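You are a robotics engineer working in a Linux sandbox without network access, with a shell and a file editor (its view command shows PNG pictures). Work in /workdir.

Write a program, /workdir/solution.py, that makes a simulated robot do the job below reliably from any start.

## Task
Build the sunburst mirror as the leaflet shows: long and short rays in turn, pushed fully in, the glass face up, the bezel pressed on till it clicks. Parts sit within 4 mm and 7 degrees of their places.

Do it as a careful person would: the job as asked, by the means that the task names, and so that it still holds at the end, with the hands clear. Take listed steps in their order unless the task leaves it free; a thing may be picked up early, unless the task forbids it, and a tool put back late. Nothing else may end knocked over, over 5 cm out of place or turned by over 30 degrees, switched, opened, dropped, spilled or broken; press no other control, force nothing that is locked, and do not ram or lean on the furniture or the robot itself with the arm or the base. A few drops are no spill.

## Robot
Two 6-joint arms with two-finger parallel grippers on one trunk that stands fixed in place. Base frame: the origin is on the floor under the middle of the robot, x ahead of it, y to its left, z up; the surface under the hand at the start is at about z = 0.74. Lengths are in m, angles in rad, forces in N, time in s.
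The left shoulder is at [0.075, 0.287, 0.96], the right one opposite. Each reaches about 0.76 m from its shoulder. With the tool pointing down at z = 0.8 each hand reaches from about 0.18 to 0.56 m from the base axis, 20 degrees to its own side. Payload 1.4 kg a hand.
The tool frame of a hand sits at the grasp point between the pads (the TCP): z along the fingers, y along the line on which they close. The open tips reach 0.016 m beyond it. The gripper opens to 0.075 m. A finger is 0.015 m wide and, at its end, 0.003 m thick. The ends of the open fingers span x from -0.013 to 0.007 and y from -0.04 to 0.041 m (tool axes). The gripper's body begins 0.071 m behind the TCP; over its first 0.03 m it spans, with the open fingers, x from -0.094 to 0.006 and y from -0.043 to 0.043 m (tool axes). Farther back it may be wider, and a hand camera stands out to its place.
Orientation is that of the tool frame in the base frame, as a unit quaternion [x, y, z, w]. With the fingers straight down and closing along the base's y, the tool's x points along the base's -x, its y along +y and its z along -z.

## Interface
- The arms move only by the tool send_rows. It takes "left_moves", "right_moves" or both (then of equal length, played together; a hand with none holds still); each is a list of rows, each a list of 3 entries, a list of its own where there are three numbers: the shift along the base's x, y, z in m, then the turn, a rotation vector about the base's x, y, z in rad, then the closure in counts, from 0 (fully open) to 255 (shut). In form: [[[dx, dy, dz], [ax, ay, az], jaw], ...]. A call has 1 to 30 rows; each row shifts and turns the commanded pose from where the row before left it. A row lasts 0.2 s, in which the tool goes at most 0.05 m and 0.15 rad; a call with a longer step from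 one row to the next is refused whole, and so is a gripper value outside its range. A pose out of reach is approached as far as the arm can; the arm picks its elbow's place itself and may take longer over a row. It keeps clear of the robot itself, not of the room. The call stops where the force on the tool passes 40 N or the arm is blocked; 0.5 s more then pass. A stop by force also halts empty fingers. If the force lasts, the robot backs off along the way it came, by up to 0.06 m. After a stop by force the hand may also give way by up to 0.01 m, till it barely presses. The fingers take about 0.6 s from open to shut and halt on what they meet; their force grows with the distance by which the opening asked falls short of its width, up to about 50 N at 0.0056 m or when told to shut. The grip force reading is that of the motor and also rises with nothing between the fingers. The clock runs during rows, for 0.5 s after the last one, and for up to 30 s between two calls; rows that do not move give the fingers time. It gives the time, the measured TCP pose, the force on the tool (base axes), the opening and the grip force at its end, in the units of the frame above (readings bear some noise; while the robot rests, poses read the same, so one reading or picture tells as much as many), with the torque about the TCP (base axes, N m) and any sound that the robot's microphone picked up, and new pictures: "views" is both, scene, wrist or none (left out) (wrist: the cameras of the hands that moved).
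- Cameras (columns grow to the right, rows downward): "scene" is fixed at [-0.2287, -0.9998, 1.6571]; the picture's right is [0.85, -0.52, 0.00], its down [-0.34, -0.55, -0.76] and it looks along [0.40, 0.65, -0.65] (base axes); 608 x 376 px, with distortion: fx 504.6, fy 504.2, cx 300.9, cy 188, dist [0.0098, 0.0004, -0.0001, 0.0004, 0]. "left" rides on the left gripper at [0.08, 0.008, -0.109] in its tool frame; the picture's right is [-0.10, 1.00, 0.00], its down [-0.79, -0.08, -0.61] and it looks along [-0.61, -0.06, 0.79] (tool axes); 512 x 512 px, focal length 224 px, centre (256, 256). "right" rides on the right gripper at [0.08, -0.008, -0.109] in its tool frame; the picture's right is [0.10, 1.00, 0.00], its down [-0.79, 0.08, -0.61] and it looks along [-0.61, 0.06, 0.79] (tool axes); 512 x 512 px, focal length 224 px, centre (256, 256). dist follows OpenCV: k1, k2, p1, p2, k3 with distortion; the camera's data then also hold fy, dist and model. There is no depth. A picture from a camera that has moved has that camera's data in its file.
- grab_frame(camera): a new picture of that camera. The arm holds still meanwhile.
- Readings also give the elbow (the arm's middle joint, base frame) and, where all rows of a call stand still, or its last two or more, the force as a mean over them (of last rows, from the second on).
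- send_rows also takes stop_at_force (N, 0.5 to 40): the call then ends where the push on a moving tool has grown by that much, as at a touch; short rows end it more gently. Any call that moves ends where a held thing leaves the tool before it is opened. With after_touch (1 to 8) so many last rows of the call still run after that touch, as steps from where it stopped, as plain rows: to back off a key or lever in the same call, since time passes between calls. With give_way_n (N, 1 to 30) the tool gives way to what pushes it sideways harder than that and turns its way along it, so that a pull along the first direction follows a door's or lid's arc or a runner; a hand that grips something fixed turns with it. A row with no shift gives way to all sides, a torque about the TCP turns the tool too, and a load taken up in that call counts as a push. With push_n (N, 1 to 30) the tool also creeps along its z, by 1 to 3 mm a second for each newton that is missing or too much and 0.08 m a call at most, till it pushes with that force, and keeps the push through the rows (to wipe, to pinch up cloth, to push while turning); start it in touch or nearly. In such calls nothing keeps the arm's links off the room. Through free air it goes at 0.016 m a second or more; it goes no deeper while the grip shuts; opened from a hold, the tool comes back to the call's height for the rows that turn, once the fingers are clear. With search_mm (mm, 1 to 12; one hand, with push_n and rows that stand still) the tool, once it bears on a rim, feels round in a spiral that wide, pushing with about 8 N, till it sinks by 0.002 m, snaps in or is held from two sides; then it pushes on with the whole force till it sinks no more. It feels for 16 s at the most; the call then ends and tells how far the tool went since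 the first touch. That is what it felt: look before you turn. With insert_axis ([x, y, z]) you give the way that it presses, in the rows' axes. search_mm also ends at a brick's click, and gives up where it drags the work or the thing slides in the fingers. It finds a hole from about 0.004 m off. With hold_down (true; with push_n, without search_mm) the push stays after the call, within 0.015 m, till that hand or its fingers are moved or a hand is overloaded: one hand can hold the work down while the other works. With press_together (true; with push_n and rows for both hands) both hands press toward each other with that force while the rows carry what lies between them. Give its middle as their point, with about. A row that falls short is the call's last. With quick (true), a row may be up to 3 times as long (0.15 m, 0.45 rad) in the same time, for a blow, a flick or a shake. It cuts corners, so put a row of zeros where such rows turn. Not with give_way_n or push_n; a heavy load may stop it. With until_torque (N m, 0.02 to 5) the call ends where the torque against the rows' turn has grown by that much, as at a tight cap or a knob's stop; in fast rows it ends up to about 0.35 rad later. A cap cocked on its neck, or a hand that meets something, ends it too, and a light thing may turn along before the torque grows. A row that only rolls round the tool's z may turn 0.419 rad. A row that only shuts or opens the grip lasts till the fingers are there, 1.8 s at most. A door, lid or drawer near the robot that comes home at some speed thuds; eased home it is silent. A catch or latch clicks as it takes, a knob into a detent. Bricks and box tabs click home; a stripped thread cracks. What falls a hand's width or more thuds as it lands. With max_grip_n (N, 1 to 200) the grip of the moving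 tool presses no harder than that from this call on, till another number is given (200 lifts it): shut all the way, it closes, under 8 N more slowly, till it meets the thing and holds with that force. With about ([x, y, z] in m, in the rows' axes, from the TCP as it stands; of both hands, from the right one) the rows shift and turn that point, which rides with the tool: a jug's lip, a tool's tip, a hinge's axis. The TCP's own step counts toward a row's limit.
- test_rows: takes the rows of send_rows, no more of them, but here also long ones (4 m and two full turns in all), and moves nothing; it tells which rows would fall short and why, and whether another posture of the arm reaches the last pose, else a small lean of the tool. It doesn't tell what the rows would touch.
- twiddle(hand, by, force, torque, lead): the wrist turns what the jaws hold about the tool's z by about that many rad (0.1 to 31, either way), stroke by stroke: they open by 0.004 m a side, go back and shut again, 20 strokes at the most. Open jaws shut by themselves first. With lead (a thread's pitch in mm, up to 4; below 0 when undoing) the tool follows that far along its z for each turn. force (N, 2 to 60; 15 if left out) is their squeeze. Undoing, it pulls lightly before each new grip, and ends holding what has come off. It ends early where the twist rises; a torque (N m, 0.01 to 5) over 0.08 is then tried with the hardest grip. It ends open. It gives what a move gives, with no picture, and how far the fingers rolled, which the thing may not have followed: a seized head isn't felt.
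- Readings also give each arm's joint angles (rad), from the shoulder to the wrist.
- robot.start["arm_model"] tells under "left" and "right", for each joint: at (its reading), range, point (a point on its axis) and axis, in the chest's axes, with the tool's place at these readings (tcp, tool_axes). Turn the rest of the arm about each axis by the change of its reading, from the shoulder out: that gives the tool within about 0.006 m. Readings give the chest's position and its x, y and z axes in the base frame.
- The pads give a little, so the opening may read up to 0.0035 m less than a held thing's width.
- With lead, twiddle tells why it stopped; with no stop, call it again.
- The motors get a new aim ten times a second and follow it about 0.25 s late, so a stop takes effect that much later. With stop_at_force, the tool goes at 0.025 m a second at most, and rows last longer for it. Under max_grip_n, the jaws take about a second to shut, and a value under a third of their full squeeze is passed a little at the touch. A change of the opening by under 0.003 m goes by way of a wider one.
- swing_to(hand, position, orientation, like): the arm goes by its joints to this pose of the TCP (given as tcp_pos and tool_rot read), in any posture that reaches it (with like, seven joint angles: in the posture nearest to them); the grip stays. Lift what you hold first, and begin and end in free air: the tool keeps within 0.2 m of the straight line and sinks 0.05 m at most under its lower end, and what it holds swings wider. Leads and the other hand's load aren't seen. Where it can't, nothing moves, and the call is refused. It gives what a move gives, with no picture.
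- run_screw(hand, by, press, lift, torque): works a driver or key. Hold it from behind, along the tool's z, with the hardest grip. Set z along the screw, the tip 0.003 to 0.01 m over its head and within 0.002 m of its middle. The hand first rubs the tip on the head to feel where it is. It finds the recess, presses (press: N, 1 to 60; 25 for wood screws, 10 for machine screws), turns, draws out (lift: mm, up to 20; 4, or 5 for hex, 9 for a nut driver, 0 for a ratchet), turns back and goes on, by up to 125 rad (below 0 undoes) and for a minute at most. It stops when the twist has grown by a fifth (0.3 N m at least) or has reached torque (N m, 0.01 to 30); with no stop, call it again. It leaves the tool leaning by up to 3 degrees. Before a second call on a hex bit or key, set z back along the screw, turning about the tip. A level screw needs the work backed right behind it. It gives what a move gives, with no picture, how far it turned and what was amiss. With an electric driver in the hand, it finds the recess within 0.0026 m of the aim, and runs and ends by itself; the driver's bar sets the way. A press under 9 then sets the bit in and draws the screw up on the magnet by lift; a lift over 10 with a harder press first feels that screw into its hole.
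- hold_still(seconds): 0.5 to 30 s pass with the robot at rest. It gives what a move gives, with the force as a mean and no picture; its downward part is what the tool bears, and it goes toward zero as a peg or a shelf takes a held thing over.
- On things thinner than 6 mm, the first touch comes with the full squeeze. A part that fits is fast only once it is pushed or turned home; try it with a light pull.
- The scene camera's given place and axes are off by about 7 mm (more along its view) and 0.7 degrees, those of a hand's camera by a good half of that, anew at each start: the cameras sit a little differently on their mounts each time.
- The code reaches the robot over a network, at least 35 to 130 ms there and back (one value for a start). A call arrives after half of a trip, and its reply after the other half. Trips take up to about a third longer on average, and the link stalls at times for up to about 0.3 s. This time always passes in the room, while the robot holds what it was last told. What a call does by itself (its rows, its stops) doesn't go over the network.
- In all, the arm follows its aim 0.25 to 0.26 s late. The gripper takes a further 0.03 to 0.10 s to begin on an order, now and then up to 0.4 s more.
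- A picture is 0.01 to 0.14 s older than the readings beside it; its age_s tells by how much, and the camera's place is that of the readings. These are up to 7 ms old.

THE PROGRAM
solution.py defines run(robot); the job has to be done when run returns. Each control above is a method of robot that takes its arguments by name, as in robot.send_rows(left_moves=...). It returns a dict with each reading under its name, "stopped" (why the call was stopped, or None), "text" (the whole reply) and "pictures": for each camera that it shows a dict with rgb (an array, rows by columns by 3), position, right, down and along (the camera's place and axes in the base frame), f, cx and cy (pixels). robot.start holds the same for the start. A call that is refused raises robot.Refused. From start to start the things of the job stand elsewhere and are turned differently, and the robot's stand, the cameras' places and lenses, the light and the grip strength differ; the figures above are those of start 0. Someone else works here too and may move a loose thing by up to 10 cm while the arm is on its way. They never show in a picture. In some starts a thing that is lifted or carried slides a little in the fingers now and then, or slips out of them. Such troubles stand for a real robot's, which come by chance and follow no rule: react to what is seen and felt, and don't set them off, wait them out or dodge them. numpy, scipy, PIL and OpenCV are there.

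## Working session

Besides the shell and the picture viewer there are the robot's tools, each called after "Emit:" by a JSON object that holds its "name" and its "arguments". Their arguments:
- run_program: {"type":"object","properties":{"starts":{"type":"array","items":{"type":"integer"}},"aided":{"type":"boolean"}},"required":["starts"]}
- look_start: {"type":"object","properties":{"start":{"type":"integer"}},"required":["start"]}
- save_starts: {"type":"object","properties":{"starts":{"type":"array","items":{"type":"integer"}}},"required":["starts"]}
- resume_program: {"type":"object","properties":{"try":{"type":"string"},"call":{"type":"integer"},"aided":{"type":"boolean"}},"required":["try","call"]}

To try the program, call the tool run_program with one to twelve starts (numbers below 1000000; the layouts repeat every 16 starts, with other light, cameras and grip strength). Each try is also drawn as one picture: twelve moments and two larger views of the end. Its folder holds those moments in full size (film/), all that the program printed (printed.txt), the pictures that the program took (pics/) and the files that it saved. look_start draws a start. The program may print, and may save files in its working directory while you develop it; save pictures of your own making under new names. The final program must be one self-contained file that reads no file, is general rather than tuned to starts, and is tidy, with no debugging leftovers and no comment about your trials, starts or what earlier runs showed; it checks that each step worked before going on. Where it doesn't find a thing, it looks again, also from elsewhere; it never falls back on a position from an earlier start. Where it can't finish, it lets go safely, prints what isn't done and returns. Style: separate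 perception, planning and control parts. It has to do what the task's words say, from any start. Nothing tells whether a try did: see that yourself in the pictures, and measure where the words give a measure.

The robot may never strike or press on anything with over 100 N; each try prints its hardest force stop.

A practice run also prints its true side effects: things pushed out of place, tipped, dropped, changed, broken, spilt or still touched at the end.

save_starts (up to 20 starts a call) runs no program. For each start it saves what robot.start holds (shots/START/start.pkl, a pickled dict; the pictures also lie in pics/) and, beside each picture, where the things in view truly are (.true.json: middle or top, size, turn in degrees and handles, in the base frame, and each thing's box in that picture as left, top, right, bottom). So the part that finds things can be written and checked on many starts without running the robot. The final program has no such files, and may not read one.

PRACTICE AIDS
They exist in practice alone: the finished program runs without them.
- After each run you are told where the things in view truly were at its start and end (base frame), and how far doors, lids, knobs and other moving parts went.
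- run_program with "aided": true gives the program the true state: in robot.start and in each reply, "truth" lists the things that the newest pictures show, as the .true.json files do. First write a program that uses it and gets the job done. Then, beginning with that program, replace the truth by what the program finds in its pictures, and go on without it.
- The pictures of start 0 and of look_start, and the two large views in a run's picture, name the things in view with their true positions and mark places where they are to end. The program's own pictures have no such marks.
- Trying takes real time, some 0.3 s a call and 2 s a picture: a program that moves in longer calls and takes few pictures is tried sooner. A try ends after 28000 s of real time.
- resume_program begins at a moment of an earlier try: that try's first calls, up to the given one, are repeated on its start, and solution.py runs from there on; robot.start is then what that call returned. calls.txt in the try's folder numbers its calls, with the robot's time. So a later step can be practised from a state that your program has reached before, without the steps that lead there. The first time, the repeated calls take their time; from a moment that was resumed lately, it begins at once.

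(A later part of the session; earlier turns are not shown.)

Emit:
{"name": "resume_program", "arguments": {"try": "027_start2", "call": 201, "aided": true}}

```text
start 2: the program ran to its end; ended at 643 s after 117 calls; force stops 0; side effects: sb ray7 is still touched; picture: runs/032_start2/film.png
truly, at the start (base frame, m): mirror hub middle [0.44, 0.08, 0.752], turned -90.0 degrees; long gold ray middle [0.37, 0.499, 0.746], turned -107.0 degrees; short teal ray middle [0.309, -0.199, 0.746], turned -107.0 degrees; long gold ray middle [0.291, 0.082, 0.746], turned -93.0 degrees; short teal ray middle [0.486, -0.064, 0.746], turned -39.0 degrees; long gold ray middle [0.423, 0.196, 0.746], turned 175.0 degrees; short teal ray middle [0.337, -0.108, 0.746], turned -80.0 degrees; long gold ray middle [0.489, 0.422, 0.746], turned -114.0 degrees; short teal ray middle [0.551, -0.171, 0.746], turned 146.0 degrees; long gold ray middle [0.5, 0.311, 0.746], turned 5.0 degrees; short teal ray middle [0.534, 0.116, 0.746], turned -92.0 degrees; long gold ray middle [0.557, -0.076, 0.746], turned -76.0 degrees; short teal ray middle [0.442, -0.206, 0.746], turned -129.0 degrees; round mirror middle [0.354, 0.303, 0.747], turned 21.0 degrees; gold bezel middle [0.606, -0.332, 0.752], turned -33.0 degrees; leaflet middle [0.679, 0.08, 0.887], turned -90.0 degrees
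truly, at the end (base frame, m): mirror hub middle [0.375, -0.018, 0.753], turned -122.0 degrees; long gold ray middle [0.37, 0.499, 0.746], turned -107.0 degrees; short teal ray middle [0.309, -0.199, 0.746], turned -107.0 degrees; long gold ray middle [0.419, -0.1, 0.75], turned -61.0 degrees; short teal ray middle [0.488, -0.231, 0.746], turned 49.0 degrees; long gold ray middle [0.326, -0.097, 0.75], turned -121.0 degrees; short teal ray middle [0.369, -0.213, 0.746], turned -126.0 degrees; long gold ray middle [0.434, 0.073, 0.752], turned 56.0 degrees; long gold ray middle [0.468, -0.021, 0.75], turned -1.0 degrees; short teal ray middle [0.534, 0.116, 0.746], turned -92.0 degrees; long gold ray middle [0.557, -0.076, 0.746], turned -76.0 degrees; round mirror middle [0.354, 0.303, 0.747], turned 21.0 degrees; gold bezel middle [0.606, -0.332, 0.752], turned -33.0 degrees; leaflet middle [0.679, 0.08, 0.887], turned -90.0 degrees; oak table top middle [0.4, -0.55, 0.796], turned -90.0 degrees
limit
real [238.  76.] calls 318 failures 0
```

```bash
cd /workdir; dev/v 032 230 | cut -d' ' -f4- | sed 's/look.*hubmove\([^/]*\).*end\(\[[^]]*\]\).*/h\1\2/' | grep -v "trim\|--" | tr '\n' ' ' | sed 's/\(True\|False\) /\1\n/g'
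```

```text
h[-1.6 -0.2][11.0 1.4 -3.7] enter_socket long@[429 108]/62 0 -0.001 [-1 -3 -10 2 0 5 7 18 14 15 17 18] h[1.9 -0.4][5.4 1.2 -0.9] h[-0.7 0.1][4.0 -0.4 -0.7] h[0.4 -0.0][-4.4 0.3 0.7] RESULT -0.7 True
h[-0.0 0.6][2.6 -0.2 1.6] h[-1.0 -0.7][5.5 0.1 -0.4] h[0.5 0.8][4.2 0.1 -0.2] h[0.5 0.2][-3.5 0.4 0.9] RESULT -0.7 True
h[-0.2 -0.6][3.9 -0.7 0.1] h[-0.0 -0.9][-1.9 0.4 0.1] h[-0.3 -0.1][-11.1 0.8 2.2] RESULT -0.7 True
h[0.7 1.0][4.4 -0.1 0.3] h[-0.5 -0.1][6.5 -0.7 -1.0] h[-1.1 -2.0][-0.8 0.1 -0.6] h[-0.6 -2.1][-10.4 0.9 1.7] RESULT -1.4 True
h[0.9 0.7][1.4 0.2 -0.2] h[0.7 -1.1][-3.5 0.6 1.0] RESULT 0 True
h[-0.5 1.0][3.4 0.2 -1.8] h[0.2 0.4][4.7 0.3 -1.1] h[-1.2 -1.2][-1.3 0.1 -0.2] h[0.3 -0.2][-10.4 0.6 2.0] RESULT -0.7 True
h[1.0 0.2][3.3 0.5 -1.1] h[-0.3 0.5][4.7 -0.3 -1.9] h[-0.2 -1.9][-0.0 -0.1 -1.3] h[-2.1 -4.0][-7.3 0.7 1.6] RESULT -2 True
h[0.9 0.5][2.3 1.1 -0.8] h[0.2 0.4][4.0 0.2 0.5] h[0.2 -1.2][-1.4 -0.1 1.4] h[-4.1 -7.7][-1.5 0.3 2.9] RESULT 0.7 False
h[0.2 -0.1][5.2 -0.7 0.2] h[0.1 0.2][4.9 -0.4 -0.8] h[-0.2 -1.3][-1.8 0.2 0.1] h[1.1 -0.1][-12.2 0.3 2.3] RESULT -0.7 True
h[-0.0 0.2][4.2 0.3 -1.4] h[-0.3 -0.9][-0.9 -0.7 -0.5] h[0.3 -0.6][-11.5 0.3 2.0] RESULT -1.4 True
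h[2.1 2.4][2.2 -3.9 4.4] h[-0.2 -0.1][4.5 -0.8 -0.1] h[0.3 -0.7][-3.6 0.4 1.0] RESULT 0 True
h[0.4 0.4][3.1 -2.7 1.3] h[-0.7 -0.4][5.3 -0.5 -0.3] h[0.3 -0.4][-4.9 0.4 0.9] RESULT -0.7 True
```

```bash
cd /workdir; ls; ls src dev runs; wc -l src/*.py; cat dev/mk.py; cat dev/wrap.py; cat dev/v
```

```text
dev
pics
runs
shots
solution.py
src
start0
dev:
a1.py
a2.py
a3.py
a4.py
a5.py
a6.py
a7.py
ca0.py
ca1.py
ca2.py
ca3.py
cal0.py
cal1.py
cal2.py
de0.py
dets.pkl
ed.py
explib.py
fa.py
fi0.py
fi1.py
fs0.py
gr0.py
gr1.py
kin.py
kv.py
layouts.png
layouts.py
lib.py
m.jpg
m.png
m2.jpg
mi0.py
mk.py
mont.py
pl0.py
pl1.py
rl.py
scenes.jpg
sh0.py
sh1.py
shape_obs.pkl
shots.pkl
st0.py
st1.py
t_common.py
t_fine.py
t_ins.py
t_lag.py
t_mb.py
t_play.py
t_survey.py
truecams.pkl
v
vis0.py
wrap.py
x_ins.py
z0.py
z1.py
z2.py
z3.py

runs:
002_start1
003_start0
004_start0
005_start0
006_start0
006_start18
007_start18
009_start0
009_start1
009_start10
009_start11
009_start2
009_start3
009_start4
009_start5
009_start6
009_start7
009_start8
009_start9
010_start12
010_start13
010_start14
010_start15
011_start8
012_start8
013_start3
013_start8
014_start3
015_start8
016_start8
017_start8
018_start3
019_start3
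020_start8
021_start8
022_start3
023_start3
024_start3
025_start3
025_start8
026_start2
027_start2
028_start2
029_start2
030_start2
031_start2
032_start2

src:
p0_base.py
p1_perception.py
p2_planning.py
p3_control.py
p4_job.py
  169 src/p0_base.py
  583 src/p1_perception.py
  261 src/p2_planning.py
  150 src/p3_control.py
  471 src/p4_job.py
 1634 total
"""python3 dev/mk.py [limit] [run call] -> solution.py with logging"""
import sys,glob,pickle,zlib,base64
s=''.join(open(f).read() for f in sorted(glob.glob('/workdir/src/p*.py')))+open('/workdir/dev/wrap.py').read()
if sys.argv[1:]: s+='_LIMIT=%s\n'%sys.argv[1]
if sys.argv[2:]:
    snaps,big=pickle.load(open('/workdir/runs/%s/snaps.pkl'%sys.argv[2],'rb'))
    n=int(sys.argv[3]);b=[x for x in snaps if x[1]==n and x[0]!='look'][0][2]
    s+='_RESUME=%r\n'%base64.b85encode(zlib.compress(pickle.dumps((n,b,big))))
open('/workdir/solution.py','w').write(s);compile(s,'s','exec')


# ---------------------------------------------------------------- development logging
import pickle as _pk, io as _io, traceback as _tb, time as _time, zlib as _z, base64 as _b64
_KIND={'mirror hub':'hub','long gold ray':'long','short teal ray':'short','round mirror':'mirror','gold bezel':'bezel'}
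class _D: real=[0,0]; n=0; t=0; truth=[]; depth=0; lines=[]; snaps=[]; B=None; last=None; hub=None; big={}; widths={}
def _log(*a): _D.lines.append('%4d %5.0f '%(_D.n,_D.t)+' '*_D.depth+' '.join(str(x) for x in a))
def _mm(v,d=1): return '['+' '.join('%.*f'%(d,x*1000) for x in np.ravel(v))+']'
class _Proxy:
    def __init__(s,r): s.r=r; s.start=r.start; s.Refused=r.Refused
    def __getattr__(s,k):
        def call(**kw):
            if _D.n>_LIMIT: raise RuntimeError('call limit')
            t0=_time.time(); r=getattr(s.r,k)(**kw); _D.real[bool(r.get('pictures'))]+=_time.time()-t0; _D.n+=1; _D.t=r.get('time_s',_D.t)
            if r.get('pictures'): _D.truth=r.get('truth') or []
            if r.get('heard'): _log('HEARD',r['heard'])
            if r.get('stopped'): _log('STOPPED',r['stopped'])
            return r
        return call
class _P(_pk.Pickler):
    deep=False
    def persistent_id(s,o):
        if isinstance(o,type) and globals().get(o.__name__) is o and o.__module__==Part.__module__: return 'C'+o.__name__
        if isinstance(o,_Proxy): return 'robot'
        if isinstance(o,View) or (isinstance(o,dict) and 'scene' in o and 'left' in o): return 'none'
        if not s.deep and isinstance(o,(FreeSpace,Grain)): _D.big[type(o).__name__]=o; return 'B'+type(o).__name__
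def _dumps(o,deep=False):
    b=_io.BytesIO();p=_P(b,4);p.deep=deep;p.dump(o);return b.getvalue()
def _loads(b,robot=None,big=None):
    u=_pk.Unpickler(_io.BytesIO(b))
    class U(_pk.Unpickler):
        def persistent_load(s,k): return robot if k=='robot' else None if k=='none' else globals()[k[1:]] if k[0]=='C' else big[k[1:]]
    return U(_io.BytesIO(b)).load()
def _show(a):
    if isinstance(a,Part): return '%s@%s/%.0f'%(a.kind,_mm(a.xy,0),np.degrees(a.yaw))
    if isinstance(a,Move): return '%s g%d ->%s/%.0f'%(a.side,a.grasp,_mm(a.target[:2,3],0),np.degrees(yaw_of(a.target)))
    if isinstance(a,np.ndarray) and a.shape==(4,4): return _mm(a[:3,3],0)+str(np.degrees(Rotation.from_matrix(a[:3,:3]).as_euler('ZXY')).round().astype(int))
    if isinstance(a,float): return '%.3f'%a
    return getattr(a,'__name__',str(a))
def _trace(cls,*names):
    for name in names:
        def make(f,name):
            def g(self,*a,**k):
                if cls is Builder: _D.snaps.append((name,_D.n,_dumps(_D.B),None,None))
                _log(name,*map(_show,a)); _D.depth+=1
                try:
                    r=f(self,*a,**k)
                    if r is not None and name not in('search','carry_over'): _log('=',_show(r))
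                    return r
                except Failure as e:
                    if e is not _D.last: _log('FAILURE',e,'w=%.1f'%(_D.B.hands.arm.width*1000)); _D.last=e
                    raise
                finally: _D.depth-=1
            g.__name__=name
            return g
        if hasattr(cls,name): setattr(cls,name,make(getattr(cls,name),name))
def _true(p,gate=.04):
    c=[t for t in _D.truth if _KIND.get(t['name'])==p.kind and 'centre' in t and length(t['centre'][:2]-p.xy)<gate]
    return min(c,key=lambda t:length(t['centre'][:2]-p.xy)) if c else None
def _install():
    _trace(Builder,*[n for n in vars(Builder) if callable(getattr(Builder,n)) and n not in('__init__','persist','undone','build','park_one','clear_work_area','feeding_side')])
    _trace(Hands,*[n for n in vars(Hands) if callable(getattr(Hands,n)) and n[0]!='_' and n not in('use','rise','travel','look','find','release','grip','line_up')])
    look,trim,picture=Hands.look,Arm.trim,Arm.picture
    def picture2(self):
        p=picture(self); keep=self.reply; self.reply={k:v for k,v in keep.items() if k not in('pictures','text','truth')}
        for a in _D.B.hands.arms.values(): a.reply={k:v for k,v in a.reply.items() if k not in('pictures','text','truth')}
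        _D.snaps.append(('look',_D.n,_dumps(_D.B),_D.truth,getattr(_D,'args',None))); return p
    def look2(self,*a,**k):
        _D.args=(a,k); ih=self.arm.in_hand; t=_time.process_time(); hub=self.scene.hub; before=hub.pose if hub else None
        seen=look(self,*a,**k); arm=self.arm; hub=self.scene.hub; o=arm.offset
        s='look %s z%.1f off(%.1f %.1f %.1f) w%.1f n%d'%(arm.side[0],(arm.hand[2,3]-TABLE_Z)*1e3,o[2]*1e3,*np.degrees(o[3:5]),arm.width*1e3,len([p for p in seen if p in self.scene.loose]))
        if self.scene.missing() or len(self.scene.parts())!=15: s+=' PARTS%d'%len(self.scene.parts())
        th=_true(hub,.2) if hub else None
        if hub in seen and before is not None:
            s+=' hubmove%s/%.1f'%(_mm(hub.xy-before[:2,3]),np.degrees(wrap(hub.yaw-yaw_of(before))))
            if th: s+=' err%s/%.1f'%(_mm(hub.xy-th['centre'][:2],0),np.degrees(wrap(hub.yaw-np.radians(th['yaw']),np.pi)))
        if arm.held:
            p=arm.held; tp=_true(p)
            s+=' sup%.2f slid%s'%(p.support,_mm((inverse(ih)@arm.in_hand)[:3,3]))
            if hub in seen and length(p.xy-hub.xy)<.16:
                if p.kind in BLADE:
                    n=int(round(wrap(np.arctan2(*(p.xy-hub.xy)[::-1])-hub.yaw)/SOCKET_STEP))%12
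                    rel=inverse(self.scene.socket(n))@p.pose; s+=' end%s%s'%(_mm(transform(rel,(-TENON,0,0))),_mm(np.degrees(Rotation.from_matrix(rel[:3,:3]).as_rotvec())/1e3))
                    if tp and th: s+=' gap%.1f/T%.1f'%(rel[0,3]*1e3,(length(np.subtract(tp['centre'],th['centre'])[:2])-HUB_RADIUS-(BLADE[p.kind]-TENON)/2)*1e3)
                else:
                    s+=' rel%s'%_mm(p.xy-hub.xy)
                    if tp and th: s+='/T%s'%_mm(np.subtract(tp['centre'],th['centre'])[:2],0)
            if tp: s+=' heldz%.1f/T%.0f tilt%.0f'%((p.centre[2]-TABLE_Z)*1e3,(tp['centre'][2]-TABLE_Z-(0 if p.kind in BLADE else tp['size'][2]/2))*1e3,tp['tilt'])
        _log(s); return seen
    def trim2(self,held,goal,tol):
        n=_D.n; r=trim(self,held,goal,tol); m=np.kron(np.eye(2),goal[:3,:3].T)@twist_between(self.hand@held,goal)
        _log('trim x%d'%(_D.n-n),_mm(m[:3]),_mm(np.degrees(m[3:])/1e3)); return r
    Hands.look,Arm.trim,Arm.picture=look2,trim2,picture2
    init=Builder.__init__
    def init2(self,robot):
        _D.B=self
        if _RESUME:
            n,b,big=_pk.loads(_z.decompress(_b64.b85decode(_RESUME))); _D.n=n
            self.__dict__.update(_loads(b,robot,_loads(big)).__dict__)
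            Builder.survey=Builder.study_hub=lambda s:None
        else: init(self,robot)
    Builder.__init__=init2
_run=run
def run(robot):
    _install()
    try: _run(_Proxy(robot))
    except Exception as e: print('limit' if 'call limit' in str(e) else _tb.format_exc()[-900:])
    finally:
        open('log.txt','w').write('\n'.join(_D.lines)+'\n'); _pk.dump((_D.snaps,_dumps(_D.big,True)),open('snaps.pkl','wb'))
        print('real',np.round(_D.real),'calls',_D.n,'failures',sum('FAILURE' in l for l in _D.lines))
_LIMIT=1500
_RESUME=None
#!/bin/bash
# brief log: v [run] [from] [to]
d=$(ls -d /workdir/runs/$1* | tail -1)
awk -v a=${2:-0} -v b=${3:-99999} '$1>=a && $1<=b' $d/log.txt | grep -v "search\|reach\|rest\| = \|set_down\|carry_over\|check_lane\|lay_in\|present_s" | sed 's/  */ /g; s/ n[0-9]\+//'
```

```bash
cd /workdir; cat src/p0_base.py; cat src/p4_job.py | head -420
```

```text
"""Builds the sunburst mirror: six long rays, six short rays, the glass, the bezel."""
from collections import Counter
from contextlib import suppress
from dataclasses import dataclass
from itertools import product

import cv2
import numpy as np
from scipy import ndimage
from scipy.optimize import least_squares
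from scipy.spatial.transform import Rotation

# ======================================================================================
# Geometry of the parts and of the robot
# ======================================================================================
# Poses are 4 x 4 matrices in the base frame. The frame of a hand lies between the ends of
# its fingers: x points away from the hand's camera and z points up the fingers.
# The frame of a ray lies at the middle of its shoulder, with x towards its point.
# The frame of a round part lies at the middle of its underside.

TABLE_Z = 0.74
SIDES = {"left": 1, "right": -1}
NAMES = {"hub": "hub", "long": "long ray", "short": "short ray", "mirror": "mirror", "bezel": "bezel"}

HUB_RADIUS, HUB_TOP = 0.064, 0.022
SOCKETS, SOCKET_Z, SOCKET_WIDTH = 12, 0.011, 0.011
SOCKET_STEP = 2 * np.pi / SOCKETS
BLADE = {"long": 0.0783, "short": 0.0501}
TENON, RAY_WIDTH, RAY_THICKNESS = 0.021, 0.0164, 0.012
MIRROR_RADIUS, MIRROR_TOP = 0.029, 0.014
BEZEL_RADIUS, BEZEL_BORE, BEZEL_TOP = 0.047, 0.024, 0.025

# Sections through a finger: z, least x, greatest x, thickness.
FINGER = np.array([(0.0, -0.0053, 0.0068, 0.0027), (0.0285, -0.007, 0.0272, 0.0065), (0.08, -0.0095, 0.064, 0.0245)])
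FULL_OPENING = 0.075
ROW_SECONDS = 0.2


class Failure(Exception):
    """A step did not work."""


def pose(position=(0, 0, 0), turn=(0, 0, 0)):
    """The pose with this position and rotation vector."""
    matrix = np.eye(4)
    matrix[:3, :3] = cv2.Rodrigues(np.asarray(turn, float))[0]
    matrix[:3, 3] = position
    return matrix


def level_pose(xy, height, yaw):
    """The upright pose at a height above the table."""
    return pose((xy[0], xy[1], TABLE_Z + height), (0, 0, yaw))


def inverse(matrix):
    return np.linalg.inv(matrix)


def transform(matrix, points):
    shift = matrix[:3, 3] if matrix.ndim == 2 else matrix[..., None, :3, 3]
    return np.asarray(points) @ np.swapaxes(matrix[..., :3, :3], -1, -2) + shift


def raised(matrix, height):
    return pose((0, 0, height)) @ matrix


def twist_between(start, end):
    """Shift and rotation vector, in base axes, that lead from one pose to another."""
    turn = Rotation.from_matrix(end[..., :3, :3] @ np.swapaxes(start[..., :3, :3], -1, -2))
    return np.concatenate([end[..., :3, 3] - start[..., :3, 3], turn.as_rotvec()], axis=-1)


def twisted(start, twist):
    end = pose(turn=twist[3:]) @ start
    end[:3, 3] = start[:3, 3] + twist[:3]
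    return end


def yaw_of(matrix):
    return np.arctan2(matrix[1, 0] - matrix[0, 1], matrix[0, 0] + matrix[1, 1])


def heading(angle):
    return np.array([np.cos(angle), np.sin(angle)])


def wrap(angle, period=2 * np.pi):
    return (angle + period / 2) % period - period / 2


def length(vector):
    return np.linalg.norm(vector, axis=-1)


HAND_IN_TOOL = pose((0.001, 0, 0.016), (0, np.pi, 0))
WRIST_IN_HAND = np.array([0.045, 0.0, 0.0])


class Chain:
    """The kinematics of one arm, with the errors that calibration finds in its joints."""

    JOINTS = [0, 1, 3, 4, 5, 6]
    MARGINS = np.array([0.1, 0.1, 0.62, 0.09, 0.1, 0.08])
    WORTH = np.array([1, 1, 0.4, 1, 1, 1])  # of the room to a limit: a nearly straight elbow adds little reach
    # An offset for each joint, the sag of three of them, and a shift of the whole arm.
    ERROR_SPREAD = np.array([0.012, 0.02, 0.02, 0.04, 0.03, 0.04, 0.015, 0.015, 0.015, 0.012, 0.004, 0.005])

    def __init__(self, start, side):
        model = start["arm_model"][side]
        chest, chest_axes = np.array(start["chest position"]), np.array(start["chest axes"])
        self.sign = SIDES[side]
        self.zero = np.array(model["at"])[self.JOINTS]
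        self.low, self.high = np.array(model["range"])[self.JOINTS].T
        self.points = np.array(model["point"])[self.JOINTS] @ chest_axes + chest
        axes = np.array(model["axis"])[self.JOINTS] @ chest_axes
        self.axes = axes / length(axes)[:, None]
        self.skews = np.cross(np.eye(3), self.axes[:, None])
        tool_turn = Rotation.from_matrix((np.array(model["tool_axes"]) @ chest_axes).T)
        self.hand = pose(model["tcp"] @ chest_axes + chest, tool_turn.as_rotvec()) @ HAND_IN_TOOL
        self.shoulder = self.points[0, :2]
        self.errors = np.zeros(len(self.ERROR_SPREAD))

    def nominal(self, angles):
        """Hand pose and Jacobian of the faultless arm, for one or many sets of angles."""
        change = (angles - self.zero)[..., None, None]
        turns = np.eye(3) + np.sin(change) * self.skews + (1 - np.cos(change)) * (self.skews @ self.skews)
        steps = np.zeros(angles.shape + (4, 4))
        steps[..., :3, :3], steps[..., 3, 3] = turns, 1
        steps[..., :3, 3] = self.points - (turns @ self.points[..., None])[..., 0]
        for joint in range(1, 6):
            steps[..., joint, :, :] = steps[..., joint - 1, :, :] @ steps[..., joint, :, :]
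        hand = steps[..., 5, :, :] @ self.hand
        axes = (steps[..., :3, :3] @ self.axes[..., None])[..., 0]
        points = (steps[..., :3, :3] @ self.points[..., None])[..., 0] + steps[..., :3, 3]
        columns = np.concatenate([np.cross(axes, hand[..., None, :3, 3] - points), axes], axis=-1)
        return hand, np.swapaxes(columns, -1, -2)

    def _calibrated(self, angles):
        links = angles + self.errors[:6]
        links[..., 1:4] += self.errors[6:9] * np.sin(np.cumsum(angles[..., 1:4], axis=-1))
        hand, jacobian = self.nominal(links)
        hand[..., :3, 3] += self.errors[9:]
        return hand, jacobian

    def forward(self, angles):
        return self._calibrated(angles)[0]

    def jacobian(self, angles):
        return self._calibrated(angles)[1]

    def solve(self, hands):
        """Motor angles for one or many hand poses, and the room (rad) left to the limits."""
        wrist = hands[..., :2, 3] + hands[..., :2, :3] @ (WRIST_IN_HAND + (0, 0, 0.18)) - self.shoulder
        azimuth = np.arctan2(wrist[..., 1], wrist[..., 0])
        yaw = np.arctan2(-hands[..., 0, 1], hands[..., 1, 1])
        angles = np.zeros(azimuth.shape + (6,)) + (0, 0.7, 1.6, 0.85, np.pi / 2, 0)
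        angles[..., 0], angles[..., 5] = -self.sign * azimuth, self.sign * wrap(yaw - azimuth)
        for _ in range(16):
            reached, jacobian = self._calibrated(angles)
            miss = twist_between(reached, hands)
            if np.abs(miss).max() < 1e-5:
                break
            across = np.swapaxes(jacobian, -1, -2)
            step = np.linalg.solve(across @ jacobian + 1e-5 * np.eye(6), across @ miss[..., None])[..., 0]
            angles = angles + step / np.maximum(1, np.abs(step).max(axis=-1, keepdims=True) / 0.4)
        room = np.minimum(angles - self.low - self.MARGINS, self.high - np.minimum(self.MARGINS, 0.1) - angles)
        return angles, np.where(np.abs(miss).max(axis=-1) < 1e-3, (room * self.WORTH).min(axis=-1), -1.0)


class Hands:
    """What the two arms can do with the parts. One works at a time while the other rests aside."""

    def __init__(self, robot):
        self.arms = {side: Arm(robot, side) for side in SIDES}
        self.arm = self.arms["left"]
        self.scene = Scene()
        chains = {side: arm.chain for side, arm in self.arms.items()}
        self.planner = Planner(self.scene, chains, robot.start["chest position"])
        self.view = None

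    def use(self, side):
        if side != self.arm.side:
            self.rest()
            self.arm = self.arms[side]
        return self.arm

    def rest(self):
        self.travel(stance(self.arm.sign, *REST))

    def rise(self):
        """Takes the hand, with what it holds, up and clear of the parts."""
        arm, hand = self.arm, self.arm.hand
        base = arm.held.pose[2, 3] if arm.held else hand[2, 3]
        lack = TABLE_Z + HOVER - base
        if lack > 0.015 and not arm.held:
            arm.move(backed_off(hand, lack), speed=0.07)
        elif lack > 0.015:
            low, shift = raised(hand, 0.017), self.planner.way_out(arm.held) * (base < TABLE_Z + 0.015)
            way = [low, pose((*shift, 0)) @ low] if shift.any() else []
            arm.move(*way, pose((*shift, lack)) @ hand, speed=0.07)

    def travel(self, goal, opening=None):
        self.rise()
        self.arm.opening = self.arm.opening if opening is None else opening
        self.arm.move(*self.planner.route(self.arm.hand, goal))

    def look(self, afresh=True):
        """Brings the hand, what it holds and the scene up to date, and returns the parts in view.
        After a small move it can build on the last look instead of starting afresh."""
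        arm = self.arm
        if afresh:
            arm.adopt(arm.chain.forward(arm.angles))
        view = self.view = arm.view()
        seen = self.scene.observe(view, levelling(0.002, 0.006 if afresh else 0.002), arm.held)
        arm.adopt(view.hand)
        if arm.held:
            self._check_grip()
            view.hide([self.scene.hub] if arm.held.pose[2, 3] < TABLE_Z + 0.018 else [])
            view.edges(arm.held, 3)
            if afresh or arm.held.support < 0.55:
                view.fit([arm.held], SLIPPING, reaches=(12, 6, 3, 2))
                arm.in_hand = inverse(view.hand) @ arm.held.pose
        return seen

    def find(self, part, afresh=True):
        if part not in self.look(afresh):
            raise Failure(f"the {NAMES[part.kind]} is not where it was")

    def line_up(self, point, goal, tolerance):
        """Looks and trims until a frame on the held part is at a pose in the hub's frame."""
        for _ in range(3):
            self.find(self.scene.hub, afresh=False)
            if not self.arm.trim(self.arm.in_hand @ point, self.scene.hub.pose @ goal, tolerance):
                return

    def _check_grip(self):
        kind = self.arm.held.kind
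        if not -0.003 < self.arm.width - GRIP_WIDTH[kind] < 0.006:
            raise Failure(f"the {NAMES[kind]} is not in the fingers as it should be")

    def reach(self, part, grasp):
        """Brings the open fingers round a part."""
        for _ in range(3):
            expected = part.pose @ grasp
            self.travel(backed_off(expected), max(OPENING[part.kind], 0.05))
            self.find(part)
            change = twist_between(expected, part.pose @ grasp)
            if length(change[3:]) > 0.4 or length(change[:3]) > 0.03:
                break
            if length(change[:3]) < 0.015:
                self.arm.opening = OPENING[part.kind]
                self.arm.move(backed_off(part.pose @ grasp, 0.024), speed=0.08)
                self.arm.trim(np.eye(4), backed_off(part.pose @ grasp, 0.024), (0.003, 0.002, 0.006, 0.04, 0.04, 0.04))
                self.arm.move(part.pose @ grasp, speed=0.05, free=False)
                return
        raise Failure(f"the {NAMES[part.kind]} has moved")

    def grip(self, part):
        arm = self.arm
        arm.set_jaws(0)
        arm.held, arm.in_hand = part, inverse(arm.hand) @ part.pose
        self._check_grip()

    def release(self, gap=0.012):
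        self.arm.held = None
        self.arm.set_jaws(self.arm.width + gap)

    def take(self, part, move):
        self.use(move.side)
        self.planner.misses[part, move.side, move.grasp] += 1
        self.reach(part, GRASPS[part.kind][0][move.grasp])
        self.grip(part)
        self.planner.misses[part, move.side, move.grasp] -= 1

    def carry_over(self, target):
        """Takes the held part to above a pose and looks at both."""
        self.travel(raised(target, TABLE_Z + HOVER - target[2, 3]) @ inverse(self.arm.in_hand))
        return self.look()

    def set_down(self, target):
        arm, part = self.arm, self.arm.held
        hand = target @ inverse(arm.in_hand)
        arm.move(raised(hand, np.clip(arm.hand[2, 3] - hand[2, 3], 0.004, 0.024)), speed=0.08)
        arm.move(raised(hand, -0.002), speed=0.05, free=False)
        self.release()
        part.pose = Part.lying(part.kind, part.xy, part.yaw).pose

    def park(self, part):
        """Moves a part out of the work area."""
        places = self.planner.parking(part)
        move = self.planner.move(part, dict.fromkeys(SIDES, places))
        self.take(part, move)
        self.carry_over(move.target)
        self.set_down(move.target)

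    def slide_hub(self, turn, favoured):
        """Slides the hub by its collar to the work spot, turning it on the way."""
        hub = self.scene.hub
        target = level_pose(self.planner.spot, 0, hub.yaw + turn)
        self.take(hub, self.planner.move(hub, {side: ([target], [side != favoured]) for side in SIDES}))
        arm, self.arm.held = self.arm, None
        height = arm.hand[2, 3] - TABLE_Z
        end = target @ inverse(arm.in_hand)
        arm.move(raised(end, TABLE_Z + height - end[2, 3]), speed=0.07, pivot=np.zeros(3), force=(0, 0, 1), free=False)
        reached = arm.hand @ arm.in_hand
        self.scene.place_hub(level_pose(reached[:2, 3], 0, yaw_of(reached)))
        self.release()
        self.rise()
        self.find(hub)

    def let_go(self):
        """Leaves whatever the hand holds on a safe place and draws the hand back."""
        arm, part = self.arm, self.arm.held
        if part and arm.width > 0.006 and part.pose[2, 3] > TABLE_Z + 0.018:
            targets, costs = self.planner.parking(part)
            hands = targets @ inverse(arm.in_hand)
            target = self.planner.best_pose(hands, OPENING[part.kind], part, [arm.side], costs)[1] @ arm.in_hand
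            self.travel(raised(target, HOVER) @ inverse(arm.in_hand))
            self.set_down(target)
        elif part or arm.opening == 0:
            if part in self.scene.loose:
                self.scene.loose.remove(part)
            self.release()
        self.rise()


# ======================================================================================
# The job
# ======================================================================================

class Builder:
    """The steps of the leaflet."""

    ATTEMPTS = 7
    HOME, ALLOWED_GAP = 0.0012, 0.0025
    FEELING_HEIGHTS = [(-0.0007, -0.0014), (-0.0007, 0.0002), (-0.002, 0.001)]

    def __init__(self, robot):
        self.hands = Hands(robot)
        self.scene, self.planner = self.hands.scene, self.hands.planner
        self.start_pictures = robot.start["pictures"]
        self.given_up = 0  # how many parts the last search left unfound
        self.clicked = self.checked = False

    def build(self):
        self.survey()
        self.persist(self.study_hub)
        self.fit_rays()
        self.persist(self.fit_mirror)
        self.persist(self.fit_bezel)
        self.fit_rays()

    def persist(self, step, *arguments):
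        """Repeats a step, after freeing the hand and a fresh look, until it works."""
        for attempt in range(self.ATTEMPTS):
            try:
                if attempt:
                    self.recover()
                return step(*arguments)
            except Failure:
                if attempt == self.ATTEMPTS - 1:
                    raise

    def recover(self):
        hands = self.hands
        hands.let_go()
        with suppress(Failure):
            hands.travel(backed_off(hands.arm.hand, max(TABLE_Z + 0.11 - hands.arm.hand[2, 3], 0)), FULL_OPENING)
        hands.look()

    def survey(self):
        """Looks over the table with both hands, and learns their errors from the same pictures."""
        shots = []
        for arm in self.hands.arms.values():
            arm.move(stance(arm.sign, *REST))
        for arm in self.hands.arms.values():
            pictures, postures = [], []
            for place in SURVEY:
                arm.move(stance(arm.sign, *place))
                pictures.append(arm.picture())
                postures.append(arm.angles)
            arm.tint = table_tint(pictures)
            arm.mount = find_mount(pictures, arm.mount, arm.tint)
            for picture, angles in zip(pictures + [self.start_pictures[arm.side]], postures + [arm.chain.zero]):
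                view = View(picture, arm.chain.forward(angles), arm.mount, arm.tint, FULL_OPENING)
                shots.append((arm.chain, angles, view, level_roughly(view)))
        calibrate(shots)
        distances = {part: length(part.centre - view.camera[:3, 3]) for *_, view, found in shots for part in found}
        for part in sorted(distances, key=distances.get):
            self.scene.note(part, close=False)
        for *_, view, found in shots:
            self.scene.space.add(view, found)
        self.planner.choose_spot()

    def search(self, kind):
        """Looks around if parts have gone missing. Returns those of this kind that are not yet fitted."""
        def wanted():
            return [part for part in self.scene.parts() if part.kind == kind and part not in self.scene.fitted.values()]

        if self.scene.missing() > self.given_up or not wanted():
            sides = sorted(SIDES, key=lambda side: side != self.hands.arm.side)
            for side, place in [*product(sides, SEARCH), *product(sides[::-1], SURVEY)]:
                self.hands.travel(stance(self.hands.use(side).sign, *place), FULL_OPENING)
                seen = self.hands.look()
                self.scene.space.add(self.hands.view, seen)
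                if not self.scene.missing():
                    break
        self.given_up = self.scene.missing()
        if not wanted():
            raise Failure(f"no {NAMES[kind]} can be found")
        return wanted()

    def study_hub(self):
        """Finds the sockets from the side and learns the grain, by which they are known from above."""
        hands, hub = self.hands, self.search("hub")[0]
        last = None
        for aside, height, lean in ((0.155, 0.14, 0.68), (0.135, 0.155, 0.55), (0.18, 0.14, 0.7), (0.16, 0.17, 0.5)):
            views = [viewpoint(hub.xy, azimuth, aside, height, lean, hands.arm.mount) for azimuth in np.arange(-1.6, 1.7, 0.2)]
            side, hand = self.planner.best_pose(views, FULL_OPENING, sides=list(SIDES) if last is None else [hands.arm.side])
            hands.use(side)
            hands.travel(hand, FULL_OPENING)
            hands.find(hub)
            turn, plainness = socket_turn(hands.view, hub)
            if plainness > 0.04:
                if last is not None and abs(turn) < 0.02:
                    self.scene.place_hub(hub.pose @ pose(turn=(0, 0, turn / 2)))
                    self.scene.grain.learn(hands.view, hub)
                    return
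                turn += SOCKET_STEP * round((self.scene.grain.axis(hands.view, hub) - turn) / SOCKET_STEP)
                self.scene.place_hub(hub.pose @ pose(turn=(0, 0, turn)))
                last = turn
        raise Failure("the sockets of the hub cannot be made out")

    def clear_work_area(self):
        for _ in range(2 * SOCKETS):
            if not self.planner.in_the_way():
                return
            self.persist(self.park_one)

    def park_one(self):
        for part in self.planner.in_the_way()[:1]:
            self.hands.park(part)

    def fit_rays(self):
        """Fills the empty sockets, the long rays first, and makes sure that all rays are home."""
        self.checked = False
        for _ in range(4):
            for kind in sorted(ray_kind(number) for number in range(SOCKETS) if number not in self.scene.fitted):
                self.persist(self.fit_ray, kind)
            standing_off = self.persist(self.inspect_rays)
            self.checked = not standing_off and set(range(SOCKETS)) <= set(self.scene.fitted)
            if self.checked:
                return
            for number in standing_off:
                self.persist(self.reseat_ray, number)

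    def fit_ray(self, kind):
        hands, scene, planner = self.hands, self.scene, self.planner
        self.search(kind)
        self.clear_work_area()
        ray = min(self.search(kind), key=lambda ray: length(ray.xy - planner.spot - (0, 0.2 * hands.arm.sign))
                  + 0.2 * sum(count for (part, *_), count in planner.misses.items() if part is ray))
        side = self.feeding_side(ray)
        number = self.present_socket(kind, side)
        hands.take(ray, planner.move(ray, {side: ([lane(scene.socket(number))], [0])}))
        hands.carry_over(lane(scene.socket(number)))
        for heights in self.FEELING_HEIGHTS:
            self.lay_in_lane(ray, number)
            self.grip_level(ray)
            if any(self.enter_socket(ray, number, height) for height in heights):
                return self.push_home(ray, number)
        self.lay_in_lane(ray, number)
        raise Failure("a ray does not find its socket")

    def feeding_side(self, ray):
        """The arm that is to feed a ray. One that no grasp takes to a lane is first laid nearer."""
        with suppress(Failure):
            return self.planner.move(ray, self.planner.feeding_lanes(self.hands.arm.side)).side
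        self.hands.park(ray)
        return self.planner.move(ray, self.planner.feeding_lanes(self.hands.arm.side)).side

    def present_socket(self, kind, side):
        """Turns an empty socket to an arm's lane and returns its number."""
        for _ in range(5):
            number, turn = self.planner.next_socket(kind, side)
            if abs(turn) < np.radians(9) and length(self.scene.hub.xy - self.planner.spot) < 0.014:
                return number
            self.hands.slide_hub(np.clip(turn, -1.7, 1.7), side)
        raise Failure("the hub does not follow the hand")

    def check_lane(self, ray, number):
        miss = twist_between(ray.pose, lane(self.scene.socket(number)))
        if length(miss[:2]) > 0.025 or abs(miss[5]) > 0.25:
            raise Failure("the hub has moved")

    def lay_in_lane(self, ray, number):
        self.check_lane(ray, number)
        self.hands.set_down(lane(self.scene.socket(number)))

    def grip_level(self, ray):
        """Takes a ray anew as it lies in the lane, so that the table gives its height and level."""
        hands, arm = self.hands, self.hands.arm
        miss = twist_between(arm.hand, ray.pose @ RAY_GRIP)
        if length(miss[:3]) > 0.005 or length(miss[3:]) > 0.06:
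            hands.reach(ray, RAY_GRIP)
        hands.grip(ray)
        hands.find(self.scene.hub)
        ray.pose = Part.lying(ray.kind, ray.xy, ray.yaw).pose
        hands.view.fit([ray])
        arm.in_hand = inverse(arm.hand) @ ray.pose

    def enter_socket(self, ray, number, height):
        """Lifts the held ray and feels down the hub's side with its tenon. Returns whether that slips in."""
        hands, scene, arm = self.hands, self.scene, self.hands.arm
        self.check_lane(ray, number)
        end, start = pose((-TENON, 0, 0)), socket_in_hub(number) @ pose((0.004, 0, height), (0, -0.01, 0))
        arm.move(scene.hub.pose @ start @ inverse(arm.in_hand @ end), speed=0.03)
        hands.line_up(end, start, (0.0035, 0.001, 0.0008, 0.04, 0.025, 0.025))
        socket = scene.socket(number)
        for path in feeling_paths(height):
            arm.feel(arm.in_hand @ end, transform(socket, path))
            hands.find(scene.hub, afresh=False)
            if scene.gap(ray, number) < TENON - 0.0035:
                return True
        return False

    def push_home(self, ray, number):
        """Pushes the held ray in until its shoulder shoves the hub along."""
        hands, scene, arm = self.hands, self.scene, self.hands.arm
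        for height in (0, -0.0008, 0.0008):
            arm.move(scene.socket(number) @ pose((-0.005, 0, height)) @ inverse(arm.in_hand), speed=0.025, free=False)
            hands.find(scene.hub, afresh=False)
            if scene.gap(ray, number) < self.HOME:
                break
        hands.release()
        scene.attach(ray, number)

    def inspect_rays(self):
        """Measures all rays from above. Returns the sockets whose rays stand off."""
        hands, scene = self.hands, self.scene
        gaps = {number: [] for number in range(SOCKETS) if number in scene.fitted}
        first = hands.arm.sign
        for sign, azimuth in ((first, 0.9), (first, -1.9), (-first, -1.9), (-first, 0.9), (-first, -0.5)):
            arm = hands.use("left" if sign > 0 else "right")
            leans = np.array([-0.4, -0.3, -0.2, -0.1, 0])
            views = [viewpoint(scene.hub.xy, sign * azimuth, 0.01, 0.235, lean, arm.mount) for lean in leans]
            with suppress(Failure):
                hands.travel(self.planner.best_pose(views, FULL_OPENING, sides=[arm.side], bias=3 * leans)[1], FULL_OPENING)
                hands.find(scene.hub)
                hands.view.hide([scene.hub])
                for number in scene.measure_rays(hands.view):
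                    gaps[number].append(scene.gap(scene.fitted[number], number))
            if all(gaps.values()) and max(np.mean(found) for found in gaps.values()) < self.ALLOWED_GAP:
                break
        for number in gaps:
            if not gaps[number]:
                del scene.fitted[number]
        return [number for number, found in gaps.items() if found and np.mean(found) >= self.ALLOWED_GAP]

    def reseat_ray(self, number):
        ray = self.scene.fitted[number]
        self.hands.take(ray, self.planner.move(ray, dict.fromkeys(SIDES, ([self.scene.socket(number)], [0]))))
        self.push_home(ray, number)

    def stack(self, kind, heights):
        """Fetches a round part and lowers it on to the middle of the hub, lining it up at these heights."""
        hands, scene = self.hands, self.scene
        part = self.search(kind)[-1]
        seats = [level_pose(scene.hub.xy, HUB_TOP, part.yaw + turn) for turn in np.arange(-3, 3, 0.5)]
        move = self.planner.move(part, dict.fromkeys(SIDES, (seats, np.zeros(len(seats)))))
        hands.take(part, move)
        hands.carry_over(move.target)
        arm = hands.arm
        for height in heights:
            seat = level_pose(scene.hub.xy, HUB_TOP + height, yaw_of(move.target))
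            if height == heights[0]:
                arm.move(seat @ inverse(arm.in_hand), speed=0.04)
            arm.trim(arm.in_hand, seat, (0.0006, 0.0006, 0.0012, 0.025, 0.025, 0.06))
            hands.find(scene.hub)
        hands.release(0.006)
        scene.attach(part, kind)

    def fit_mirror(self):
        if "mirror" not in self.scene.fitted:
            self.stack("mirror", (0.009, 0.006, 0.001))
        self.settle_mirror()
```

```bash
cd /workdir; sed -n '420,$p' src/p4_job.py; cat src/p3_control.py
```

```text
    def settle_mirror(self):
        """Jogs the mirror between loose fingers, two ways, so that it drops from the collar's rim into it."""
        hands, hub, mirror = self.hands, self.scene.hub, self.scene.fitted["mirror"]
        arm = hands.arm
        azimuth = np.arctan2(*(hub.xy - arm.chain.shoulder)[::-1])
        for turn in (-0.8, 0.8):
            hands.reach(mirror, pose((0, 0, 0.006), (0, 0, azimuth + turn - mirror.yaw)))
            arm.set_jaws(2 * MIRROR_RADIUS + 0.003)
            middle = level_pose(hub.xy, HUB_TOP + 0.006, azimuth + turn)
            arm.move(*[middle @ pose((0, aside, 0)) for aside in (0.006, -0.006, 0)], speed=0.02, free=False)
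            arm.set_jaws(FULL_OPENING)
            mirror.pose = raised(hub.pose, HUB_TOP)

    def fit_bezel(self):
        hands, scene = self.hands, self.scene
        if "bezel" not in scene.fitted:
            self.stack("bezel", (0.02, 0.018, 0.008, 0.002))
        arm = hands.arm
        tops = [level_pose(scene.hub.xy, HUB_TOP + BEZEL_TOP, yaw) for yaw in np.arange(-3, 3, 0.25)]
        top = self.planner.best_pose(tops, FULL_OPENING, scene.hub, [arm.side])[1]
        hands.travel(raised(top, 0.025), None)
        arm.set_jaws(0.066)
        hands.find(scene.hub)
        top = level_pose(scene.hub.xy, HUB_TOP + BEZEL_TOP, yaw_of(top))
        arm.move(raised(top, 0.012), top, speed=0.04, free=False)
        for force in (8, 15, 22, 29):
            arm.follow([arm.angles], force=(0, 0, -force))
            self.clicked = "snap" in arm.heard or "click" in arm.heard
            if self.clicked:
                break
        arm.move(raised(arm.hand, 0.04), speed=0.05)
        if not self.clicked:
            raise Failure("the bezel does not click")

    def undone(self):
        rays = sum(number not in self.scene.fitted for number in range(SOCKETS))
        steps = {f"fitting {rays} of the rays": rays, "checking that the rays are fully in": not self.checked,
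                 "laying the mirror in": "mirror" not in self.scene.fitted, "pressing the bezel on": not self.clicked}
        return [step for step, open_ in steps.items() if open_]


def run(robot):
    builder = Builder(robot)
    try:
        builder.build()
    except (Failure, robot.Refused) as failure:
        print(f"Stopped: {failure}.")
    for step in (builder.hands.let_go, builder.hands.rest):
        with suppress(Failure, robot.Refused):
            step()
    print("Not done: " + "; ".join(builder.undone()) + "." if builder.undone() else "The sunburst mirror is built.")


# ======================================================================================
# Control
# ======================================================================================

class Friction:
    """How far each motor's aim has to lead its joint: a bias that drifts, plus the drag against
    the way it moves. A Kalman filter follows both from where the joints come to rest."""

    SCATTER = np.array([0.001, 0.003, 0.003, 0.005, 0.003, 0.003])
    DRIFT = np.diag([0.0006, 0.0001]) ** 2

    def __init__(self):
        self.terms = np.array([[0, -0.0045, -0.004, 0, 0, 0], [0.01, 0.018, 0.014, 0.0105, 0.014, 0.014]]).T
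        self.doubts = np.tile(np.diag([0.004, 0.003]) ** 2, (6, 1, 1))

    def lead(self, angles, direction):
        load = np.array([0, 0.014 * np.sin(angles[1]), 0, 0, 0, 0])
        return self.terms[:, 0] + direction * (self.terms[:, 1] + load)

    def learn(self, miss, direction, telling):
        self.doubts += self.DRIFT
        for joint in np.flatnonzero(telling):
            seen = np.array([1, direction[joint]])
            gain = self.doubts[joint] @ seen / (seen @ self.doubts[joint] @ seen + self.SCATTER[joint] ** 2)
            self.terms[joint] += gain * np.clip(miss[joint], -0.008, 0.008)
            self.doubts[joint] -= np.outer(gain, seen @ self.doubts[joint])


class Arm:
    """Drives the soft, sticky joints of one arm, and works its gripper and its camera."""

    WRIST_LAG = np.array([0, 0, 0, 0.09, 0.09, 0.09]) / ROW_SECONDS
    STIFFNESS = np.array([80.0, 80.0, 80.0, 10.0, 10.0, 10.0])
    PLAY = np.array([0.006, 0.002, 0, 0.003, 0.004, 0.004])
    LEAST_STEP, LONG_STEP = 0.002, 0.015

    def __init__(self, robot, side):
        self.robot, self.side, self.sign = robot, side, SIDES[side]
        self.chain, self.friction = Chain(robot.start, side), Friction()
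        self.aim = self.angles = self.chain.zero
        self.opening, self.heard = FULL_OPENING, ""
        self.offset = np.zeros(6)  # from where the joints put the hand to where the last picture did
        self.held, self.in_hand = None, None
        picture = robot.start["pictures"][side]
        axes = Rotation.from_matrix(np.transpose([picture["right"], picture["down"], picture["along"]]))
        self.mount, self.tint = inverse(self.chain.hand) @ pose(picture["position"], axes.as_rotvec()), None
        self._read(robot.start)

    @property
    def hand(self):
        return twisted(self.chain.forward(self.angles), self.offset)

    def _read(self, reply):
        self.reply = reply
        motors = np.array(reply[self.side + "_joint angles"])[Chain.JOINTS]
        self.angles = np.clip(self.angles, motors - self.PLAY / 2, motors + self.PLAY / 2)
        self.width = reply[self.side + "_grip_width"]
        self.heard += str(reply.get("heard", ""))
        if self.held:
            self.held.pose = self.hand @ self.in_hand

    def _tool(self, angles):
        return self.chain.nominal(angles)[0] @ inverse(HAND_IN_TOOL)

    def _send(self, aims, **options):
        """Sends the motors through these aims, one row each unless a step is too long."""
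        jaw = float(np.clip(255 * (1 - self.opening / FULL_OPENING), 0, 255))
        rows = []
        for aim in np.clip(aims, self.chain.low + 0.04, self.chain.high - 0.04):
            step = twist_between(self._tool(self.aim), self._tool(aim))
            count = int(max(length(step[:3]) / 0.049, length(step[3:]) / 0.148)) + 1
            rows += [[(step[:3] / count).tolist(), (step[3:] / count).tolist(), jaw]] * count
            self.aim = aim
        for first in range(0, len(rows), 30):
            self._read(self.robot.send_rows(**{self.side + "_moves": rows[first:first + 30]}, **options))
            trouble = self.reply["stopped"] or next((key for key in self.reply if "out of reach" in key), None)
            if trouble:
                self._rest_here()
                raise Failure(f"the {self.side} arm stopped: {trouble}")

    def _rest_here(self):
        """A stop leaves the aim unknown; this sets it to where the arm is."""
        self.aim = np.clip(self.angles, self.chain.low + 0.05, self.chain.high - 0.05)
        self.friction = Friction()
        tool = self._tool(self.aim)
        with suppress(self.robot.Refused):
            self._read(self.robot.swing_to(hand=self.side, position=tool[:3, 3].tolist(),
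                                           orientation=Rotation.from_matrix(tool[:3, :3]).as_quat().tolist(),
                                           like=self.reply[self.side + "_joint angles"]))

    def follow(self, path, force=(0, 0, 0), free=False):
        """Moves through joint goals, one per row, pushing with this force (N) at the fingertips.
        Only moves that end in free air teach the friction."""
        aims, direction, turned_at = [], np.zeros(6), self.angles
        for goal, coming in zip([self.angles, *path], [*path, path[-1]]):
            turned_at = np.where(direction * (coming - goal) < 0, goal, turned_at)
            direction = np.clip(direction + (coming - goal) / self.LEAST_STEP, -1, 1)
            pushing = self.chain.jacobian(goal)[:3].T @ force / self.STIFFNESS
            aims.append(goal + self.WRIST_LAG * (coming - goal) + self.friction.lead(goal, direction) + pushing)
        self.angles = turned_at
        self._send(aims + aims[-1:] * 2)
        miss = path[-1] - self.angles
        telling = ((path[-1] - turned_at) * direction > self.LONG_STEP) | (miss * np.trunc(direction) > 0.003)
        self.friction.learn(miss, direction, free & telling)

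    def move(self, *hands, speed=0.16, pivot=WRIST_IN_HAND, force=(0, 0, 0), free=True):
        """Takes the hand along straight lines through these poses, with a short halt at each."""
        path = [self.angles]
        corners = transform(self.in_hand, np.concatenate(self.held.solids)) if self.held else np.zeros((1, 3))
        for hand in hands:
            leg = straight_path(self.chain, path[-1], twisted(hand, -self.offset), speed, pivot, corners)
            path += [*leg, leg[-1]]
        self.follow(path[1:], force, free)

    def trim(self, held, goal, tolerance):
        """Brings a frame that rides on the hand within a tolerance, in the goal's axes, of that goal.
        Returns whether that took a move."""
        weights = np.kron(np.eye(2), goal[:3, :3].T) / np.array(tolerance)[:, None]
        for moves in range(3):
            miss = weights @ twist_between(self.hand @ held, goal)
            motion = weights @ motion_of(self.chain.jacobian(self.angles), self.hand, held)
            step = trimming_step(motion, miss, Friction.SCATTER)
            if np.abs(miss).max() < 1 or not step.any():
                return moves > 0
            self.follow([self.angles + step / 2, self.angles + step], free=True)
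        return True

    def feel(self, held, places):
        """Leads a point that rides on the hand through nearby places by the three joints that stick least."""
        motion = motion_of(self.chain.jacobian(self.angles), self.hand, held)[:3] * (1, 0, 0, 0, 1, 1)
        self.follow(self.angles + (places - (self.hand @ held)[:3, 3]) @ np.linalg.pinv(motion).T)

    def set_jaws(self, opening):
        self.opening = min(opening, FULL_OPENING)
        self._send([self.aim] * 2)

    def picture(self):
        self._send([self.aim], views="wrist")
        return self.reply["pictures"][self.side]

    def view(self):
        picture = self.picture()
        return View(picture, self.hand, self.mount, self.tint, self.width)

    def adopt(self, hand):
        """Takes the hand to be at this pose, whatever the joints say."""
        self.offset = twist_between(self.chain.forward(self.angles), hand)
        self._read(self.reply)
```

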